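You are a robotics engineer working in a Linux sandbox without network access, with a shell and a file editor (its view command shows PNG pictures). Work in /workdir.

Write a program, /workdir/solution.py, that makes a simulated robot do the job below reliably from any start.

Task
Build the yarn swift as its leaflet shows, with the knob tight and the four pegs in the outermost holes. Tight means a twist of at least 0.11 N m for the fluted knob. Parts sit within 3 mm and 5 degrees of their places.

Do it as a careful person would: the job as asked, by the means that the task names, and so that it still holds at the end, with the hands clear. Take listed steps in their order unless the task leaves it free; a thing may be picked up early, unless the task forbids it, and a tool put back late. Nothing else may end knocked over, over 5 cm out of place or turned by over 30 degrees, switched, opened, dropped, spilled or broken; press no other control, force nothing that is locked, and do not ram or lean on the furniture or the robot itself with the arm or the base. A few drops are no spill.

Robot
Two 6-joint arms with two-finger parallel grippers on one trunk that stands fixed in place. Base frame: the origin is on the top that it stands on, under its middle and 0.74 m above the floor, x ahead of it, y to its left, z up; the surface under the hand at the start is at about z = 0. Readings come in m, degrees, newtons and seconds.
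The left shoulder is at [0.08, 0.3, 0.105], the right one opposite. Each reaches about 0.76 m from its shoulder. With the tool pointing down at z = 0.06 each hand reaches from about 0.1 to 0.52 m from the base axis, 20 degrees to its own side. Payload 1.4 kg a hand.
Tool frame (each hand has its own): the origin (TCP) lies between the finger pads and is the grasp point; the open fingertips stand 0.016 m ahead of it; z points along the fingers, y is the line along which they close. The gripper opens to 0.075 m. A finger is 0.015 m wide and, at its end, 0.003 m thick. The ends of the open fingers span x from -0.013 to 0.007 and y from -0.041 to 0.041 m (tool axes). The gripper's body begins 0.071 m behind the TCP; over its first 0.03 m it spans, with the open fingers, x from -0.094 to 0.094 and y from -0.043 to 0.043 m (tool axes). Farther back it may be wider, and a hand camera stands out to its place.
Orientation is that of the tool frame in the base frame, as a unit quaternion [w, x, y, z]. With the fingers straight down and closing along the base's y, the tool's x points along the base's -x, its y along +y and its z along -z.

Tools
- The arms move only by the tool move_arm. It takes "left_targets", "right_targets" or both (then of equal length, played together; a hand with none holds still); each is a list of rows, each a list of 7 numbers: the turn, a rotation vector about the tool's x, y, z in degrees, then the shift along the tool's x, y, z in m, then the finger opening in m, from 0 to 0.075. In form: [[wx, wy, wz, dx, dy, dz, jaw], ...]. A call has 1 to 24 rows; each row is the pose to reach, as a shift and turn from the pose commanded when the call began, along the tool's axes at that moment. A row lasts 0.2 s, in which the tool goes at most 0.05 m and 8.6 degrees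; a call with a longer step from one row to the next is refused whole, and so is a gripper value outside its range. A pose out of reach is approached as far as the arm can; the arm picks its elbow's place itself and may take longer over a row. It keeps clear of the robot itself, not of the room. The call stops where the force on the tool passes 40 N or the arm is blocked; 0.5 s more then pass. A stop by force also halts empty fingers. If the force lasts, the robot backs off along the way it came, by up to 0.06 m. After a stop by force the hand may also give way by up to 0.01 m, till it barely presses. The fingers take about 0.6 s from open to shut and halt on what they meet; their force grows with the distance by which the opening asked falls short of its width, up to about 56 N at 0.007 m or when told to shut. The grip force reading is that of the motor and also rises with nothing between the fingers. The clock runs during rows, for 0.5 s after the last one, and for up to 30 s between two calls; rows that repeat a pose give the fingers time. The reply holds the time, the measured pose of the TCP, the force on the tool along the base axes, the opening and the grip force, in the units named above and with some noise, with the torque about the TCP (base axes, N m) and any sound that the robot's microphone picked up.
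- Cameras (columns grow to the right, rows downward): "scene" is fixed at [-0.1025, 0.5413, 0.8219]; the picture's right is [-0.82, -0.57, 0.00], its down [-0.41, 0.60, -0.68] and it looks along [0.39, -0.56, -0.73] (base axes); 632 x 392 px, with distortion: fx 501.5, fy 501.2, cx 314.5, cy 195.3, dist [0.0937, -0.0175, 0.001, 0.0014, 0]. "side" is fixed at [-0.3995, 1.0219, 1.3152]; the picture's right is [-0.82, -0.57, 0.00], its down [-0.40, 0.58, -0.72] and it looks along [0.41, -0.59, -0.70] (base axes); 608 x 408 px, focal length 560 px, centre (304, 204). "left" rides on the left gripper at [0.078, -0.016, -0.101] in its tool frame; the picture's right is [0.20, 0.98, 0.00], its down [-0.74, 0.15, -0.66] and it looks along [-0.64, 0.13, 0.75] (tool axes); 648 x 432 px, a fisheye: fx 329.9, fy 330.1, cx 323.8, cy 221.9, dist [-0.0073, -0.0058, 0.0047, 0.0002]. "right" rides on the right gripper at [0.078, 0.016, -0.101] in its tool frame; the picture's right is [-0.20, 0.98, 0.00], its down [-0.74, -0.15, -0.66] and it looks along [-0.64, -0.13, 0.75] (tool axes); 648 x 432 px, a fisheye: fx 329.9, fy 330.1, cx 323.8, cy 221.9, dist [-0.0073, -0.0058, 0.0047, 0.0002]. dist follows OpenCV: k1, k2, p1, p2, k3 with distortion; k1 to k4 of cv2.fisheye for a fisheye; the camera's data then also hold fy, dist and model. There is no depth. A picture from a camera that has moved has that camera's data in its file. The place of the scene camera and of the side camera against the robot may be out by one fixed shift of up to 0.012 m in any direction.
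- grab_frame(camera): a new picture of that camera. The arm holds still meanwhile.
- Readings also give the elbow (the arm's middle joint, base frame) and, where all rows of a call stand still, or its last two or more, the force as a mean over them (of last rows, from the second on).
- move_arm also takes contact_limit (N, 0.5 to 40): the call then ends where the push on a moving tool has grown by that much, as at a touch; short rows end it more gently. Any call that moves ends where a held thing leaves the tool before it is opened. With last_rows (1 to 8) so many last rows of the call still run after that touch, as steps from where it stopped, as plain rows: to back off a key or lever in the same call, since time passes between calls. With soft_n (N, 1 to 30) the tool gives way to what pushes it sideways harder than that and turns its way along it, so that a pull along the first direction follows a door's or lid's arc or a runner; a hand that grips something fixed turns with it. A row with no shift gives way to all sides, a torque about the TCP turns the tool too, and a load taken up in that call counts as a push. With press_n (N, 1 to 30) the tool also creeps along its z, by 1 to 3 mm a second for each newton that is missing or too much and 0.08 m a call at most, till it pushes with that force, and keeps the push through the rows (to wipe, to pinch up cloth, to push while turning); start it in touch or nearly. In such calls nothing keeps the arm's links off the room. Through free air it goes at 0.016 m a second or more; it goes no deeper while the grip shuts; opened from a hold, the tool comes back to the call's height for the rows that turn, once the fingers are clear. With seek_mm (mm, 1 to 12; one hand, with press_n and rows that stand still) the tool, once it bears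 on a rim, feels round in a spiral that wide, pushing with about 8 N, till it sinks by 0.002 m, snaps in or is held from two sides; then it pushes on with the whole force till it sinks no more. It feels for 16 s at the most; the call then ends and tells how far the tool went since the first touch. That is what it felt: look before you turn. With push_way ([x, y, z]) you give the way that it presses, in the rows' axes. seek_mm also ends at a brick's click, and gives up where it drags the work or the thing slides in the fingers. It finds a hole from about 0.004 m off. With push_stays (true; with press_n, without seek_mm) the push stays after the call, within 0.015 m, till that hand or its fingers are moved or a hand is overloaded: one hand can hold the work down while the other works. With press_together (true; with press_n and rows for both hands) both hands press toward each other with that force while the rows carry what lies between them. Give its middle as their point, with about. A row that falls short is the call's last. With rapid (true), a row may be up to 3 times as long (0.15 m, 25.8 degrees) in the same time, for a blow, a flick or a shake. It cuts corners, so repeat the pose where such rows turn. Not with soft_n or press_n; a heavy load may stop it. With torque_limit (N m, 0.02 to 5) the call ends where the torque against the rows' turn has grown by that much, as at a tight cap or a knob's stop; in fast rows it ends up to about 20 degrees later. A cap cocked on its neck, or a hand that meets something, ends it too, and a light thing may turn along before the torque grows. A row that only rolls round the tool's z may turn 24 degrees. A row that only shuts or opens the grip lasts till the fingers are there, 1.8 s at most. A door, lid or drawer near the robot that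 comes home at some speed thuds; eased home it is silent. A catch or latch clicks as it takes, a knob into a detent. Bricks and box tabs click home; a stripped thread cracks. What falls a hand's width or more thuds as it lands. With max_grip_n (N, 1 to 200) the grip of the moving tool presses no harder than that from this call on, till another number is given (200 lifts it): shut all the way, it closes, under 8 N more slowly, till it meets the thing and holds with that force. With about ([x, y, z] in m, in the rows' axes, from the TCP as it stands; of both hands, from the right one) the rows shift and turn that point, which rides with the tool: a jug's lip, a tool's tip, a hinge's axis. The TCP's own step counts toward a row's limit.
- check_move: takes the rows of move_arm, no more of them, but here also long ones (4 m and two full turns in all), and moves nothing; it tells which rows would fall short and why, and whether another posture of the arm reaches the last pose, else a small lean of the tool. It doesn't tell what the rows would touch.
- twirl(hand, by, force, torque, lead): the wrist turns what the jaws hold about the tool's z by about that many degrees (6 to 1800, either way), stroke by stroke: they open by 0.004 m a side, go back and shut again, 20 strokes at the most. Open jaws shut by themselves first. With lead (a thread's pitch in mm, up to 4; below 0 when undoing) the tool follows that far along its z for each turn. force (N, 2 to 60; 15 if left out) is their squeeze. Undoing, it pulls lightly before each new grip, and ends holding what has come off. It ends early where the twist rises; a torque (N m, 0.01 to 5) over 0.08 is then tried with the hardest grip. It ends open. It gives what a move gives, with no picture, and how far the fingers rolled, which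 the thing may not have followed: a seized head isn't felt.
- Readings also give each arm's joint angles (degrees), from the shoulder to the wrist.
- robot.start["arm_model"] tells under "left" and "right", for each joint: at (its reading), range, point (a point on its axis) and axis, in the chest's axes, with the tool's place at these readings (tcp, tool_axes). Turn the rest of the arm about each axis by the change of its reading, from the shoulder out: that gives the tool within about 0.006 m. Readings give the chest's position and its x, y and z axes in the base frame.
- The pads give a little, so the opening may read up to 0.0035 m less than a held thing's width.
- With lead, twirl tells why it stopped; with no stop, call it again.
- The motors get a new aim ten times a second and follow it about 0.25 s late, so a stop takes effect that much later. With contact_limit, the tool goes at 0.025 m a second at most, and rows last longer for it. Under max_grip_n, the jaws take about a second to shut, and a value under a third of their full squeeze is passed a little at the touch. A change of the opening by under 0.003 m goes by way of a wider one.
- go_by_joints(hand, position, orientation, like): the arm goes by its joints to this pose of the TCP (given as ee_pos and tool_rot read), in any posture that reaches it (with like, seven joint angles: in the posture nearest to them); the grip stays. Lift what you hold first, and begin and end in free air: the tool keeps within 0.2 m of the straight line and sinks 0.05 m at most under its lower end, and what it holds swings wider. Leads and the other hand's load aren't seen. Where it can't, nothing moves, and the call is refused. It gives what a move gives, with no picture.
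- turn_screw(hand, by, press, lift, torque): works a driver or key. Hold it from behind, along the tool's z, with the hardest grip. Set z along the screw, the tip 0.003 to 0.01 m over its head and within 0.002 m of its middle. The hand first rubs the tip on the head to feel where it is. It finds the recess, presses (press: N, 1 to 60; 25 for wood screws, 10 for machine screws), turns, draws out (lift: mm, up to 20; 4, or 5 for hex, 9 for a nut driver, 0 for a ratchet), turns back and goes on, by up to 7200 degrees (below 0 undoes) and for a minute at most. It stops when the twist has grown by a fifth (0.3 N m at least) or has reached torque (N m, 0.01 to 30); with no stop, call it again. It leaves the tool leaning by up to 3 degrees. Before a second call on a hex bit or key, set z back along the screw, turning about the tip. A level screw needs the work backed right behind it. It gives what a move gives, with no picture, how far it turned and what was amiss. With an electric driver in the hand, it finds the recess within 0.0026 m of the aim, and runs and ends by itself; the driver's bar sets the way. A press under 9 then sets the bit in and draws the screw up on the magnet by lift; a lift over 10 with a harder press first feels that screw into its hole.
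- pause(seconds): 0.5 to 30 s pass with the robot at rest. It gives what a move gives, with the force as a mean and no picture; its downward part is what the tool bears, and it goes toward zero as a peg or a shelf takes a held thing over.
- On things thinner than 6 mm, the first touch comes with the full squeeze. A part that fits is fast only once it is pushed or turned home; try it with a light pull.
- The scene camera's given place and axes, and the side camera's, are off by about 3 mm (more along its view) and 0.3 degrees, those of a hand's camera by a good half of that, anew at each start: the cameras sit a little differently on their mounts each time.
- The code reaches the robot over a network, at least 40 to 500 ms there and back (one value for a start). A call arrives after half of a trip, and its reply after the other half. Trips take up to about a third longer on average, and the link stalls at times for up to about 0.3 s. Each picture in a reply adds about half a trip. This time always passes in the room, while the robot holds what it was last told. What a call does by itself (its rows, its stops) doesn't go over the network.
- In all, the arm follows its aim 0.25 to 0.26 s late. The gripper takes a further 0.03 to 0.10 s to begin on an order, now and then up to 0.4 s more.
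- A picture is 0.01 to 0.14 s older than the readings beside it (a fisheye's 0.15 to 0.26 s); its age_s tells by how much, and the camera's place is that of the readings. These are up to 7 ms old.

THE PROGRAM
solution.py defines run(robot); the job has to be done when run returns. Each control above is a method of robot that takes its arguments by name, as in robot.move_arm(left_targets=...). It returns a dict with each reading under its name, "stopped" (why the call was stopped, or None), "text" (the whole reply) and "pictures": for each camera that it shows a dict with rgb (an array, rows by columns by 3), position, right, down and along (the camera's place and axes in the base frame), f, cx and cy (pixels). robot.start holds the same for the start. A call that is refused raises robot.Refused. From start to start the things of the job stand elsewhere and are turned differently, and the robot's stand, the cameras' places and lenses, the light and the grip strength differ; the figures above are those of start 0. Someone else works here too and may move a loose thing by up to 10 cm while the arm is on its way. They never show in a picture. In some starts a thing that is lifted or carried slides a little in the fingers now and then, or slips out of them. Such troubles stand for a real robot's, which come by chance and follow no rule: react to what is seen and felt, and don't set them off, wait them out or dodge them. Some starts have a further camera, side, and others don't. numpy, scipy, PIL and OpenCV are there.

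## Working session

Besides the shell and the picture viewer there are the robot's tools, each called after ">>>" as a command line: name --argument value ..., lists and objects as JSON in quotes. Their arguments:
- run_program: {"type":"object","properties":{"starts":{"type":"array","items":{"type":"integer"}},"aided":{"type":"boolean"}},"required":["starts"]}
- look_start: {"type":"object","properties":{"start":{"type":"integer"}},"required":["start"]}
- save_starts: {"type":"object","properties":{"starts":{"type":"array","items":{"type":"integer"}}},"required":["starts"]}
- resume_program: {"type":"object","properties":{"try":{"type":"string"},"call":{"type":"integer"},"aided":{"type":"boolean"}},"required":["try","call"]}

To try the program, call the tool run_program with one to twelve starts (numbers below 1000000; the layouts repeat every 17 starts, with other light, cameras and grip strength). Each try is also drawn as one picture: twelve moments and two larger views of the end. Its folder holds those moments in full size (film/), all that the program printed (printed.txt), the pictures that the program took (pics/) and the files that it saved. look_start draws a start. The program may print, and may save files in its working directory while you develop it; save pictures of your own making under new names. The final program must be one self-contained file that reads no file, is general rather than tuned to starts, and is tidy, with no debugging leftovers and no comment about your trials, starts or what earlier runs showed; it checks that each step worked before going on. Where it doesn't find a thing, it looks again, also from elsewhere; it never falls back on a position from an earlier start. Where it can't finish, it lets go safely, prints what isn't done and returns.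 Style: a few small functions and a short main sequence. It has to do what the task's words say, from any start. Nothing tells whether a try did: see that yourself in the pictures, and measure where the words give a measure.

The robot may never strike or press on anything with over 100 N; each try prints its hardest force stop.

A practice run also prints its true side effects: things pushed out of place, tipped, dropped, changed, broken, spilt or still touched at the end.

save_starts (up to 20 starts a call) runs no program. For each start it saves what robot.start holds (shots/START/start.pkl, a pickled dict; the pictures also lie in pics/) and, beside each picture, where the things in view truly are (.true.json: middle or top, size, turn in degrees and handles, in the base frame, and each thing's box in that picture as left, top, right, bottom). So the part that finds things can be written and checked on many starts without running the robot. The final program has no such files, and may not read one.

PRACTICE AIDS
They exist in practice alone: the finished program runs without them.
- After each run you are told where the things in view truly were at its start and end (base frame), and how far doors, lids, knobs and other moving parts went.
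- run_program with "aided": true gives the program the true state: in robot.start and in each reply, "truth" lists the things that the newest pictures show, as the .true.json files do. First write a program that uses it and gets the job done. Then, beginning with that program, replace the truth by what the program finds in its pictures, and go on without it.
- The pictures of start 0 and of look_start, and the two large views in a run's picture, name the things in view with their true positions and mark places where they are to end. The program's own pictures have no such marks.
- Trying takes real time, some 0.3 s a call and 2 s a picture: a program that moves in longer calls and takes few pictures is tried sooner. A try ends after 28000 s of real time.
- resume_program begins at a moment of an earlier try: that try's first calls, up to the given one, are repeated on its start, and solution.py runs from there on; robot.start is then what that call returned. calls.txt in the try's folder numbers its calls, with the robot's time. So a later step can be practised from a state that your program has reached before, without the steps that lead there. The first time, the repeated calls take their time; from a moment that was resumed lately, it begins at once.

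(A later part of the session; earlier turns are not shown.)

```bash
cd /workdir/dev; cat src/70_job.py; cat hook.py; cat ed.py; cat replay.py
```

```text
# ---------------------------------------------------------------- taking and putting

def expect_play(world, part, tilt):
    """Allows for what a thing on the table and the cross on the foot may have moved since the last look."""
    base = world.base_of(part)
    base.loosen(spread(2, 2, 0, 0, 0, 1))
    if world.lower.rides_on(base) and base is world.foot:
        world.lower.loosen(spread(0.2, 0.2, 0.1, tilt, tilt, 2))


def watch(world, hands, hand, part, tilt=0.5):
    """Looks at a part that should lie still. If it has gone elsewhere, finds it anew and gives up the step."""
    base = world.base_of(part)
    expect_play(world, part, tilt)
    hand.look()
    views, moved_away = [hand.view], not hand.saw(base)
    if moved_away and not world.find(base, views):
        search(world, hands, base, views, origin(base.pose))
    if base is world.foot and world.lower.rides_on(base) and not (hand.saw(world.lower) and hand.saw(world.upper)):
        spins = turn(Z, sorted(range(-180, 180, 6), key=abs))
        world.second_guess(world.lower, views[-1], spins, spread(0.3, 0.3, 0.1, 2, 2, 3))
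        moved_away = True
    if moved_away:
        raise Trouble(f"the {base.kind} is not as it was")
    check_grip(hand)


def check_grip(hand):
    if (part := hand.load) and not (HANDLING[part.kind].fits(hand.width) and hand.saw(part)):
        raise Trouble(f"the {part.kind} does not lie well in the hand")


def pick(world, hands, hand, part, grip):
    handling, tool = HANDLING[part.kind], hand.arm.tool
    hand.travel(shift(z=handling.lift) @ part.pose @ grip, handling.opening)
    for height, tolerance in ((0.025, 0.003), (0, 0.001)):
        watch(world, hands, hand, part)
        hand.settle(shift(z=height) @ part.pose @ grip, tolerance)
    hand.set_jaw(0.0)
    if not handling.fits(hand.width):
        raise Trouble(f"the grip on the {part.kind} is {1000 * hand.width:.0f} mm wide")
    raised = shift(z=handling.lift) @ part.pose @ grip
    part.attach(tool)
    part.jostle(spread(0.7, 2, 0.5, 1, 1, 2))
    square = 0.5 * (part.kind != "peg")
    world.belief.observe(tool, part, grip, spread(0, 0.3, 0, square, 0, square))
    hand.settle(raised, 0.004)
    hand.look()
    check_grip(hand)


def tool_above(part, seat, spin, height):
    """The pose of the tool that holds a part this high above a seat."""
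    return shift(z=height) @ seat.pose @ spin @ inv(part.offset)


def offset_from(seat, part):
    return origin(inv(seat.pose) @ part.pose)


def align(world, hands, hand, part, seat, spin):
    """Looks and corrects, till a look shows the part just above the entry of its seat."""
    tolerance = 0.0007 if part.kind == "peg" else 0.0015
    for k in range(7):
        watch(world, hands, hand, seat.parent)
        miss = offset_from(seat, part)
        if k and norm(miss[:2]) < tolerance * (1 + k // 4) and miss[Z] < seat.entry + 0.006:
            return
        above = 0.004 if norm(miss[:2]) < 0.01 else 0.012
        hand.settle(tool_above(part, seat, spin, seat.entry + above), 0.7 * tolerance, origin(part.offset))
    raise Trouble(f"the {part.kind} does not come in line with its place")


def lower(world, hands, hand, part, seat, spin):
    """Goes down in stages and checks that the part follows. A look shows whether the seat gives way."""
    first, last = max(seat.entry - 0.009, -0.002), -0.009 if part is world.upper else -0.002
    for aim in np.linspace(first, last, int((first - last) / 0.016) + 1 + (first > last)):
        hand.glide(tool_above(part, seat, spin, aim), 0.25)
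        if aim == first and seat.parent is not world.table:
            watch(world, hands, hand, seat.parent, tilt=2 if part.kind == "peg" else 0.5)
        if offset_from(seat, part)[Z] > max(aim, 0) + min(0.005, 0.7 * seat.entry):
            raise Trouble(f"the {part.kind} does not go down")


def put(world, hands, hand, part, seat, spin):
    hand.travel(tool_above(part, seat, spin, seat.hover))
    if seat.parent is world.table:
        hand.look()
    else:
        align(world, hands, hand, part, seat, spin)
    lower(world, hands, hand, part, seat, spin)
    hand.glide(tool_above(part, seat, spin, 0))
    hand.set_jaw(HANDLING[part.kind].opening)
    part.attach(seat.parent)
    hand.bias = np.zeros(6)
    hand.rise(seat.hover)
    check_seat(world, hand, part, seat, spin)


def check_seat(world, hand, part, seat, spin):
    """Sees that a part which was let go sits in its place."""
    on_table = seat.parent is world.table
    if not on_table:
        expect_play(world, seat.parent, 1.5 if part.kind == "peg" else 0.5)
    part.reset(seat.parent, seat.offset @ spin, world.LYING if on_table else spread(0.5, 0.5, 3, 1.5, 1.5, 3))
    hand.look()
    miss = to_twist(inv(seat.offset @ spin) @ part.offset)
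    if not hand.saw(part, 0.3) or abs(miss[Z]) > 0.003 or norm(miss[3:5]) > 6:
        raise Trouble(f"the {part.kind} does not sit in its place")
    if not on_table:
        world.belief.observe(part, seat.parent, seat.offset @ spin, spread(0.3, 0.3, 0.3, 1, 1))


def recover(world, hands, hand, part, top):
    """After a failed step the hand rises to this height; if it has lost the part, it looks for it."""
    held = hand.load is part and HANDLING[part.kind].fits(hand.width)
    dropped, place = hand.load is part and not held, origin(part.pose)
    if dropped:
        part.reset(None, np.eye(4), spread())
    if not held:
        hand.set_jaw(HANDLING[part.kind].opening)
    if top > origin(hand.pose)[Z]:
        hand.rise(top - origin(hand.pose)[Z])
    if world.lower.rides_on(world.foot):
        expect_play(world, world.lower, 2 if part.kind == "peg" else 0.5)
    if dropped:
        search(world, hands, part, [], place)


def bring(world, hands, part, goals):
    """Takes a part to one of these seats, by way of a stopover if need be; with no seats, puts it down."""
    failures = in_this_grip = 0
    for _ in range(20):
        arm, grip, seat, spin = plan_move(world, part, goals if in_this_grip < 4 else [], 0.001 * failures)
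        hand = ready(hands, arm)
        taking = hand.load is not part
        start = seat_of(part) if taking else seat
        top = origin(start.pose @ grip)[Z] + start.hover + 0.01
        try:
            if taking:
                pick(world, hands, hand, part, grip)
            else:
                put(world, hands, hand, part, seat, spin)
                if seat in goals or not goals:
                    return
        except Trouble as trouble:
            print(f"{trouble}; trying again")
            failures, in_this_grip = failures + 1, in_this_grip + 1
            recover(world, hands, hand, part, top)
        in_this_grip *= hand.load is part
    raise Trouble(f"the {part.kind} could not be put in its place")


# ---------------------------------------------------------------- the steps of the leaflet

def lay_lower_arm(world, hands):
    site = choose_site(world)
    if norm(origin(site) - origin(world.foot.pose)) > 0.01:
        bring(world, hands, world.foot, [table_seat(world, site)])
    bring(world, hands, world.lower, [bolt_seat(world, world.lower, heading_of(site))])


def stack(world, hands, part):
    bring(world, hands, part, [bolt_seat(world, part)])


PITCH, KNOB_SEATED, KNOB_OPENING = 0.00125, 0.0775, 0.058
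WRIST_GIVE, FIRM_TWIST = 5.7, 0.3  # degrees for each N m, and N m


def plan_stroke(world):
    """The arm, the grip and the headings of the longest roomy stroke that turns the knob clockwise."""
    headings, best = np.arange(360, -360, -5), (0,)
    for arm in world.arms:
        space = Space(world, arm, [world.foot], floor=0.07)
        for tilt in (5, 10, 0, 15, 20, 25):
            grip = shift(z=0.1) @ turn(Y, -tilt) @ DOWN
            tools = shift(*origin(world.foot.pose)) @ turn(Z, headings) @ grip
            margins = np.minimum(space.margin(tools, 0.06), space.margin(shift(z=0.03) @ tools, 0.06))
            for degrees in (180, 120, 60):
                windows = np.lib.stride_tricks.sliding_window_view(margins, degrees // 5 + 1).min(1)
                score = min(windows.max(), 0.012) * (1 + degrees / 180)
                if score > best[0]:
                    best = score, arm, grip, headings[np.argmax(windows):][:degrees // 5 + 1]
    if best[0] < FEASIBLE:
        raise Trouble("no hand can turn the knob")
    return best[1:]


def turn_knob(world, hands, hand, grip, headings):
    """One stroke and back. Gives the twist at its end, as told by the lag of the soft wrist."""
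    def tools(headings):
        return shift(*origin(world.knob.pose)[:2]) @ turn(Z, headings) @ grip

    def heading():
        return headings[0] + 20 - (headings[0] + 20 - heading_of(hand.pose @ inv(grip))) % 360

    watch(world, hands, hand, world.knob)
    hand.settle(tools(headings[0]), 0.0015)
    hand.set_jaw(0.0)
    if not HANDLING["knob"].fits(hand.width):
        raise Trouble("the knob is not in the hand")
    begin = heading()
    if hand.follow(tools(headings), 0.8, torque_limit=0.2):
        hand.follow(tools([heading() - 5]), 0.3)
    twist, turned = (hand.command - hand.bias - hand.arm.joints)[5] / WRIST_GIVE, heading() - begin
    world.knob.offset = world.knob.offset @ turn(Z, turned) @ shift(z=PITCH * turned / 360)
    world.knob.loosen(spread(0.1, 0.1, 0.5, 0, 0, 10))
    hand.set_jaw(KNOB_OPENING)
    if twist < FIRM_TWIST:
        hand.follow(tools(np.r_[heading(), headings[headings > heading()][::-1]]))
    return twist


def tighten_knob(world, hands):
    """Turns the knob down stroke by stroke, till it sits on the washer and takes a firm twist."""
    for _ in range(5):
        arm, grip, headings = plan_stroke(world)
        hand = ready(hands, arm)
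        try:
            hand.travel(shift(*origin(world.knob.pose)[:2], 0.03) @ turn(Z, headings[0]) @ grip, KNOB_OPENING)
            for _ in range(3000 // (headings[0] - headings[-1])):
                if turn_knob(world, hands, hand, grip, headings) >= FIRM_TWIST:
                    hand.rise(0.03)
                    watch(world, hands, hand, world.knob)
                    if origin(world.knob.offset)[Z] > KNOB_SEATED + 0.003:
                        raise Trouble("the knob sticks before it is down")
                    return
        except Trouble as trouble:
            print(f"{trouble}; trying again")
            recover(world, hands, hand, world.knob, 0.13)
    raise Trouble("the knob does not get tight")


def set_pegs(world, hands):
    """Fills the outermost holes, sharing out the pegs so that the moves are roomy."""
    holes, pegs = hole_seats(world, BAR_HOLES[:2]), list(world.pegs)
    while pegs:
        taking = np.hstack([rate_both(world, peg, [seat_of(peg)], False) for peg in pegs])
        putting = rate_both(world, pegs[0], holes, True)
        direct = np.minimum(taking[:, :, None], putting[:, None]).max((0, 3))
        rows, columns = linear_sum_assignment(unease(np.maximum(direct, 0)))
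        k = np.argmax(direct[rows, columns])
        bring(world, hands, pegs.pop(rows[k]), [holes.pop(columns[k])])


def let_go(world, hands):
    """Puts down what a hand still holds and takes both hands away."""
    for hand in sorted(hands, key=lambda hand: hand.load is None):
        try:
            if hand.load:
                bring(world, hands, hand.load, [])
            hand.park()
        except (Trouble, hand.robot.Refused) as trouble:
            print(f"The {hand.arm.name} hand is not clear, because {trouble}.")


def run(robot):
    world = World(robot.start)
    hands = [Hand(robot, world, arm) for arm in world.arms]
    steps = {"finding the parts": lambda: survey(world, hands),
             "the spacer": lambda: stack(world, hands, world.spacer),
             "the lower arm": lambda: lay_lower_arm(world, hands),
             "the upper arm": lambda: stack(world, hands, world.upper),
             "the washer": lambda: stack(world, hands, world.washer),
             "the knob": lambda: stack(world, hands, world.knob),
             "tightening the knob": lambda: tighten_knob(world, hands),
             "the pegs": lambda: set_pegs(world, hands)}
    try:
        for name in list(steps):
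            steps[name]()
            del steps[name]
        print("The yarn swift is built.")
    except (Trouble, robot.Refused) as trouble:
        print(f"Stopped, because {trouble}. Not done: {', '.join(steps)}.")
    let_go(world, hands)


# ================================================================ development hook
import pickle as _pickle, time as _time, traceback as _tb, inspect as _inspect
_KIND={'swift foot':'foot','thick spacer':'spacer','nylon washer':'washer','lower swift arm':'lower arm','upper swift arm':'upper arm','swift peg':'peg','fluted knob':'knob','peg block':'block'}
_MID={'foot':0.045,'spacer':0.011,'washer':0.004,'lower arm':0.01,'upper arm':0.01,'peg':0.0627,'knob':0.013,'block':0.012}
class _Rec:
    def __init__(s,robot):
        s.robot,s.start,s.Refused,s.log,s.n,s.last,s.truth=robot,robot.start,robot.Refused,[],0,robot.start,None
        s.f=open('trace.txt','w')
    def _do(s,name,kw):
        r=getattr(s.robot,name)(**kw); s.n+=1
        s.log.append((name,kw,{k:({c:{a:b for a,b in p.items() if a!='rgb'} for c,p in v.items()} if k=='pictures' else v) for k,v in r.items()}))
        if name=='move_arm': s.last=r
        else: s.truth=r.get('truth')
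        return r
    def move_arm(s,**kw): return s._do('move_arm',kw)
    def grab_frame(s,**kw): return s._do('grab_frame',kw)
    def say(s,*a): print('%3d %5.0f'%(s.n,s.last['time_s']),*a,file=s.f,flush=True)
_v=lambda x,k=1000,f='%.1f':'['+' '.join(f%(k*a) for a in np.ravel(x))+']'
def _where(): return '>'.join([f.function for f in _inspect.stack(0)[2:9] if f.function in('survey','search','pick','align','lower','put','check_seat','recover','tighten_knob','turn_knob','park','travel','settle','set_jaw','rise')][::-1])
_send,_look,_run,_pick,_put,_find,_recover=Hand.send,Hand.look,run,pick,put,World.find,recover
def _send2(h,joints,**o):
    r=_send(h,joints,**o); R=h.robot; n=h.arm.name; L=R.last
    extra=[l for l in L['text'].split('\n') if any(w in l for w in ('leant','sound','heard','reach','thud','click','crack'))]
    R.say(n[0],_where(),len(joints),'tcp',_v(origin(h.pose)),'lag',_v(joints[-1]-h.arm.joints,1),'miss',_v(origin(link_poses(h.arm.joints)[-1])-origin(link_poses(joints[-1]-h.bias)[-1])),'w %.1f'%(1000*h.width),*(['tq',_v(L[n+'_wrist_torque'],1,'%.2f')] if 'knob' in _where() else []),r or '',*extra)
    return r
def _errors(h,parts):
    out=[]
    for p in parts:
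        c=apply(p.pose,[[0,0,_MID[p.kind]]])[0]; T=[t for t in h.robot.truth or [] if _KIND.get(t['name'])==p.kind]
        if T:
            t=min(T,key=lambda t:norm(c-t['centre'])); out.append('%s err %s tilt %.1f/%s'%(p.kind,_v(c-t['centre']),np.degrees(np.arccos(min(1,p.pose[2,2]))),t.get('tilt'))+(' yaw %.1f'%(wrap(2*(heading_of(p.pose)-t['yaw']))/2) if 'arm' in p.kind else ''))
    return out
def _look2(h):
    W=h.world; W.debug=None; _look(h); T=h.traces
    sh=' '.join('%s%s%d/%d'%(p.kind[:3],'*' if p is h.load else '',100*share(of_part(T,p)),support(of_part(T,p))[1]) for p in W.parts if of_part(T,p))
    P=[p for p in dict.fromkeys(_FOCUS) if p.rides_on(W.table) and p is not W.table]
    ex=[]
    if h.load:
        ex=['guess %d %.2f'%W.debug,'inhand',_v(origin(h.load.offset))]
        if _SEAT: ex+=['off',_v(offset_from(_SEAT[0],h.load))]
    h.robot.say('  LOOK',_where(),sh,*ex,*_errors(h,P))
_FOCUS=[];_SEAT=[]
def _pick2(world,hands,hand,part,grip):
    _FOCUS[:]=[part]; _SEAT[:]=[]
    hand.robot.say('=== PICK',part.kind,hand.arm.name,_v(origin(part.pose)),'posture',_v(posture_of(hand.arm,part.pose@grip),1,'%.2f')); return _pick(world,hands,hand,part,grip)
def _put2(world,hands,hand,part,seat,spin):
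    _FOCUS[:]=[part,seat.parent]; _SEAT[:]=[seat]
    hand.robot.say('=== PUT',part.kind,hand.arm.name,_v(origin(seat.pose)),'posture',_v(posture_of(hand.arm,seat.pose@spin@inv(part.offset)),1,'%.2f')); return _put(world,hands,hand,part,seat,spin)
_turn_knob=turn_knob
def turn_knob(world,*a):
    _FOCUS[:]=[world.knob,world.foot,world.lower]; r=_turn_knob(world,*a); _R.say('  TWIST %.2f knob z %.1f'%(r,1000*origin(world.knob.offset)[2])); return r
def _find2(W,part,views):
    r=_find(W,part,views); _R.say('  FIND',part.kind,r,len(views),_v(W.debug,1,'%.2f'),_v(origin(part.pose))); return r
Hand.send,Hand.look,pick,put,World.find=_send2,_look2,_pick2,_put2,_find2
def print(*a,**k):
    import builtins
    if 'file' in k: return builtins.print(*a,**k)
    builtins.print(_R.n,*a); _R.say('!!!',*a)
def run(robot):
    global _R
    _R=_Rec(robot); t0=_time.time()
    try: _run(_R)
    except Exception: print(_tb.format_exc()[-900:])
    st={k:({c:dict(p) for c,p in v.items()} if k=='pictures' else v) for k,v in robot.start.items()}
    _pickle.dump((st,_R.log),open('log.pkl','wb'))
    print('calls',_R.n,'sim %.0f'%_R.last['time_s'],'real %.0f'%(_time.time()-t0))
def sub(f,a,b,cnt=1):
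    import glob
    f=glob.glob('/workdir/dev/src/'+f+'*')[0]
    s=open(f).read()
    assert a in s,(f,a[:70])
    open(f,'w').write(s.replace(a,b,cnt))
def cut(f,a,b,new):
    """replaces from the start of a up to the start of b (b None: to the end)"""
    import glob
    f=glob.glob('/workdir/dev/src/'+f+'*')[0]
    s=open(f).read(); i=s.index(a); j=len(s) if b is None else s.index(b,i+1)
    open(f,'w').write(s[:i]+new+s[j:])
"""Replays a logged run with the code that made it; keeps a snapshot of the world before each look."""
import sys,glob,pickle,os,importlib.util,copy
sys.path.insert(0,'/workdir/dev')
import numpy as np, cv2
from PIL import Image
from vis import save,grid,crop
np.set_printoptions(precision=4,suppress=True,linewidth=200)
def module(path,name='sol'):
    src=open(path).read().split('# ================================================================ development hook')[0]
    import types; m=types.ModuleType(name); sys.modules[name]=m; exec(compile(src,path,'exec'),m.__dict__); return m
class Done(BaseException): pass
class Robot:
    class Refused(Exception): pass
    def __init__(s,run,stop=10**9):
        s.run=run; s.start,s.log=pickle.load(open(run+'/log.pkl','rb')); s.n=0; s.stop=stop
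        s.pics=sorted(f for f in glob.glob(run+'/pics/*.png') if not os.path.basename(f).startswith('000')); s.k=0
    def _do(s,name):
        if s.n>=min(len(s.log),s.stop): raise Done
        m,kw,r=s.log[s.n]; s.n+=1
        if m!=name: print('desync at',s.n); raise Done
        if name=='grab_frame':
            r=copy.deepcopy(r)
            for c in r['pictures']: r['pictures'][c]['rgb']=np.array(Image.open(s.pics[s.k]).convert('RGB')); s.k+=1
            s.reply=r
        return r
    def move_arm(s,**kw): return s._do('move_arm')
    def grab_frame(s,**kw): return s._do('grab_frame')
def snapshots(run,version,stop=10**9):
    """call number -> pickled (world, arm name, picture, jaw, table tone, truth), just before the picture is digested"""
    m=module(version); R=Robot(run,stop); S={}; snap=m.Hand.snap
    def snap2(h):
        tone=h.table_tone; v=snap(h); room,h.world.room=h.world.room,None
        S[R.n]=pickle.dumps((h.world,h.arm.name,R.pics[R.k-1],{k:x for k,x in R.reply['pictures'][h.arm.name].items() if k!='rgb'},h.width,tone,R.reply.get('truth'))); h.world.room=room; return v
    m.Hand.snap=snap2
    try: m.run(R)
    except Done: pass
    pickle.dump(S,open(run+'/snaps.pkl','wb')); return S
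def state(run,n,m):
    W,name,f,pic,jaw,tone,truth=pickle.loads(pickle.load(open(run+'/snaps.pkl','rb'))[n])
    for p in W.parts: p.become(p.kind)
    pic['rgb']=np.array(Image.open(f).convert('RGB')); arm=[a for a in W.arms if a.name==name][0]
    return W,m.View(arm,pic,jaw,tone),pic['rgb'],truth
def draw(view,rgb,traces,k=2):
    im=cv2.resize(rgb,None,fx=k,fy=k,interpolation=cv2.INTER_CUBIC)
    edge=cv2.morphologyEx(np.uint8(cv2.resize(view.clear,None,fx=k,fy=k)<0.5),cv2.MORPH_GRADIENT,np.ones((2,2)))>0; im[edge]=(0,255,255)
    for t in traces:
        for u,a,f in zip(t.pixels,t.agrees(),t.found):
            cv2.circle(im,tuple(int(v) for v in np.round(((u+0.5)*k-0.5)*8)),10 if k>1 else 5,(0,255,0) if a else (255,255,0) if f else (255,0,0),-1,cv2.LINE_AA,3)
    return im
if __name__=='__main__':
    print(len(snapshots(sys.argv[1],sys.argv[2],int(sys.argv[3]) if len(sys.argv)>3 else 10**9)))
```

```bash
cd /workdir/dev; cat t_room.py; cat t_det.py; cat t_dry.py; cat tr.sh; cat build.py; ls ../runs | tail -30; ls
```

```text
"""room map of logged runs, with the true leaflets"""
from replay import *
import time
def world_after_survey(run,m):
    R=Robot(run); W=m.World(R.start); H=[m.Hand(R,W,a) for a in W.arms]; V=[]; snap=m.Hand.snap
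    def s2(h): v=snap(h); V.append(v); return v
    m.Hand.snap=s2; m.survey(W,H); m.Hand.snap=snap
    T={}
    for n,kw,r in [(0,0,R.start)]+R.log[:R.n]:
        for t in r.get('truth') or []:
            if 'leaflet' in t['name']: T[tuple(t['centre'])]=t
    return W,V,list(T.values()),R
def roomim(m,W,T,k=1):
    G=m.GRID; im=np.full(G.shape[:2]+(3,),230,np.uint8)
    for mm,c in zip(W.room.low+[W.room.tall,W.room.walls],((150,200,150),(200,160,80),(120,60,60),(60,60,60))): im[mm<0]=c
    for p in W.known():
        for so in p.solids: im[so.distance(m.apply(m.inv(p.pose),np.dstack([G,0*G[...,0]]))*[1,1,0]+so.middle)<0]=(0,0,200)
    for t in T:
        P=m.shift(*t['centre'])@m.turn(2,t['yaw']); a,b=t['size'][0]/2,t['size'][1]/2
        c=(m.apply(P,[[a,b,0],[-a,b,0],[-a,-b,0],[a,-b,0]])[:,:2]-m.GRID_CORNER)/m.CELL
        cv2.polylines(im,[np.int32(c[:,::-1])],True,(255,0,0),1)
    return cv2.resize(im[::-1,::-1].copy(),None,fx=k,fy=k,interpolation=cv2.INTER_NEAREST)
if __name__=='__main__':
    m=module('sol.py'); run=glob.glob('/workdir/runs/'+sys.argv[1]+'*')[0]
    W,V,T,R=world_after_survey(run,m); print(W.room.back)
    pickle.dump((W,V,T),open('/tmp/room.pkl','wb'))
    save('/tmp/s.png',np.vstack([roomim(m,W,T,2)[:,:900],cv2.resize(grid([np.array(Image.open(f).convert('RGB')) for f in R.pics[:12]],4),(900,450))]))
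import sys; sys.path.insert(0,'/workdir/dev')
from off import *
def build(s,verbose=True):
    start,pics,T=survey_log(s); W=World(start); arms={a.name:a for a in W.arms}; tone={}; V=[]; t0=time.time()
    for i,(n,p) in enumerate(pics):
        if i==6: continue
        v=View(arms[n],p,0,tone.get(n)); tone[n]=v.table; V.append(v)
    out=[]
    for p in W.parts[:7]:
        ok=W.find(p,V); out.append(f"{p.kind[:5]}{'' if ok else ' FAIL'} {int(100*max(W.debug))}")
    t1=time.time()
    W.tell_arms_apart(V); out.append(str(tuple(map(int,W.debug))))
    err=[]
    for p in W.parts[:7]:
        t=[t for t in T if KIND.get(t['name'])==p.kind]
        if t: err.append(((origin(p.pose)-origin(true_pose(t[0])))[:2]*1000).round(0).astype(int).tolist())
    t2=time.time(); W.room=Room(V,W.known(),origin(W.foot.pose))
    if verbose: print(s,' '.join(out),' '.join('%d,%d'%tuple(x) for x in err),np.round([t1-t0,t2-t1,time.time()-t2],1),flush=True)
    return W,V,T
def roomim(W):
    im=np.full(GRID.shape[:2]+(3,),230,np.uint8)
    for m,c in zip(W.room.low+[W.room.tall,W.room.walls],((150,200,150),(200,160,80),(120,60,60),(60,60,60))): im[m<0]=c
    for p in W.known():
        for so in p.solids: im[so.distance(apply(inv(p.pose),np.dstack([GRID,0*GRID[...,0]]))*[1,1,0]+so.middle)<0]=(0,0,200)
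    return im[::-1,::-1].copy()
if __name__=='__main__':
    ims=[]
    for s in eval(sys.argv[1]):
        W,V,T=build(s); im=roomim(W); cv2.putText(im,str(s%17),(5,25),0,0.9,(0,0,0),2); ims.append(im)
        pickle.dump(W,open(f'/tmp/w{s%17}.pkl','wb'))
    save(sys.argv[2],grid(ims,3))
"""kinematic dry run: no pictures, perfect execution"""
import sys; sys.path.insert(0,'/workdir/dev')
from off import *
import sol
class Mock:
    class Refused(Exception): pass
    def __init__(s,W): s.W=W; s.cmd={}; s.calls=0; s.rows=0; s.start=None; s.turns=0
    def move_arm(s,left_targets=None,right_targets=None,**kw):
        n='left' if left_targets else 'right'; rows=left_targets or right_targets; assert len(rows)<=24
        P=[np.eye(4)]+[from_twist(np.roll(r[:6],3)) for r in rows]
        for a,b in zip(P,P[1:]):
            t=to_twist(inv(a)@b); assert norm(t[:3])<=0.05 and norm(t[3:])<=8.6,t
        T=s.cmd[n]=s.cmd[n]@P[-1]; s.calls+=1; s.rows+=len(rows); q=Rotation.from_matrix(T[:3,:3]).as_quat()
        w=rows[-1][6]; arm=[a for a in s.W.arms if a.name==n][0]
        if w==0:
            held=[p for p in s.W.parts if p.parent is arm.tool]
            p=held[0] if held else min([p for p in s.W.parts if p.kind in HANDLING],key=lambda p:min(norm(origin(p.pose@HANDLING[p.kind].turns[:,None]@HANDLING[p.kind].grips)-origin(arm.tool.pose),axis=-1).ravel()))
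            w=HANDLING[p.kind].width-0.0005
        return {n+'_ee_pos':origin(T),n+'_tool_rot':[q[3],*q[:3]],n+'_gripper_width':w,'stopped':None}
def dry(W,verbose=True):
    R=Mock(W); hands=[]
    for a in W.arms:
        a.park=np.array([0,0.17,0.2,0,30,0]); a.note(a.stand@link_poses(a.readings_at(tool_at(a,HOME)))[-1]); R.cmd[a.name]=a.latest; hands.append(Hand(R,W,a))
    sol.Hand.look=lambda self:None
    log=[]; op=sol.plan_path
    def pp(space,start,goal,jaw,load=None):
        t=time.time()
        c=op(space,start,goal,jaw,load)
        if c is None: log.append('NOPATH(%.0fs)'%(time.time()-t)); return c
        r=c; c=c[0]
        if len(c)>1 and not any(f.function=='has_path' for f in __import__('inspect').stack(0)):
            tools=tool_at(space.arm,between(np.vstack([posture_of(space.arm,start),c]),30)); m=space.margin(tools,jaw,None if load is None else moved(tools,load))
            log.append('%s%d/%d%s'%('L' if load is not None else 'e',1000*r[1],len(c),'(%.0fs)'%(time.time()-t) if time.time()-t>2 else ''))
        return r
    sol.plan_path=pp; opick=sol.pick
    def pk(world,hands,hand,part,grip): log.append('| '+hand.arm.name[0].upper()+':'+part.kind[:3]); return opick(world,hands,hand,part,grip)
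    sol.pick=pk; t0=time.time(); ok=True
    try:
        stack(W,hands,W.spacer); lay_lower_arm(W,hands)
        for p in (W.upper,W.washer,W.knob): stack(W,hands,p)
        arm,grip,h=plan_stroke(W); log.append('| stroke %s %d tilt %d'%(arm.name[0],h[0]-h[-1],np.degrees(np.arccos(-grip[2,2]))))
        set_pegs(W,hands); let_go(W,hands)
    except Trouble as e: log.append('FAILED '+str(e)); ok=False
    sol.plan_path=op; sol.pick=opick
    return ok,' '.join(log)+' calls %d rows %d t %.0f'%(R.calls,R.rows,time.time()-t0)
if __name__=='__main__':
    for s in eval(sys.argv[1]):
        print(s,dry(pickle.load(open(f'/tmp/w{s}.pkl','rb')))[1],flush=True)
#!/bin/bash
# tr.sh run_start from to [width]
awk -v a=$2 -v b=$3 '$1>=a && $1<=b' /workdir/runs/$1*/trace.txt | sed -E 's/ (blo|spa|was|kno)[0-9]+\/[0-9]+//g; s/ w [0-9.]+ *$//; s/lower arm/low/g; s/upper arm/upp/g; s/^ *([0-9]+) +[0-9]+ +/\1 /; s/put>//' | cut -c1-${4:-230}
import glob,sys
src=''.join(open(f).read() for f in sorted(glob.glob('/workdir/dev/src/*.py')))
open('/workdir/dev/sol.py','w').write(src)
if len(sys.argv)>1:
    extra=''.join(open('/workdir/dev/'+f).read() for f in sys.argv[1:] if f!='clean')
    open('/workdir/solution.py','w').write(src+extra)
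print(len(src.split('\n')),'lines')
017_start17
017_start18
017_start19
017_start20
017_start21
017_start22
018_start23
018_start24
018_start25
018_start26
018_start27
018_start28
018_start29
018_start30
018_start31
018_start32
018_start33
019_start48
020_start34
020_start35
020_start36
020_start37
020_start38
020_start39
020_start40
020_start43
020_start48
020_start49
021_start37
022_start37
ba0.py
ba7.pkl
base.py
build.py
cal7.txt
col.py
ed.py
em0.py
exp.py
exp_step.py
fing.py
fit0.py
geo.py
hook.py
kin0.py
lay.py
mask_left.npy
mask_right.npy
mont.py
off.py
poses7.pkl
replay.py
sol.py
src
t1.py
t2.py
t_al.py
t_det.py
t_dry.py
t_fr.py
t_fr2.py
t_lf.py
t_mv.py
t_osc.py
t_osc2.py
t_peg.py
t_peg2.py
t_peg3.py
t_pl.py
t_px.py
t_room.py
t_sag.py
t_show.py
tr.sh
versions
vis.py
```

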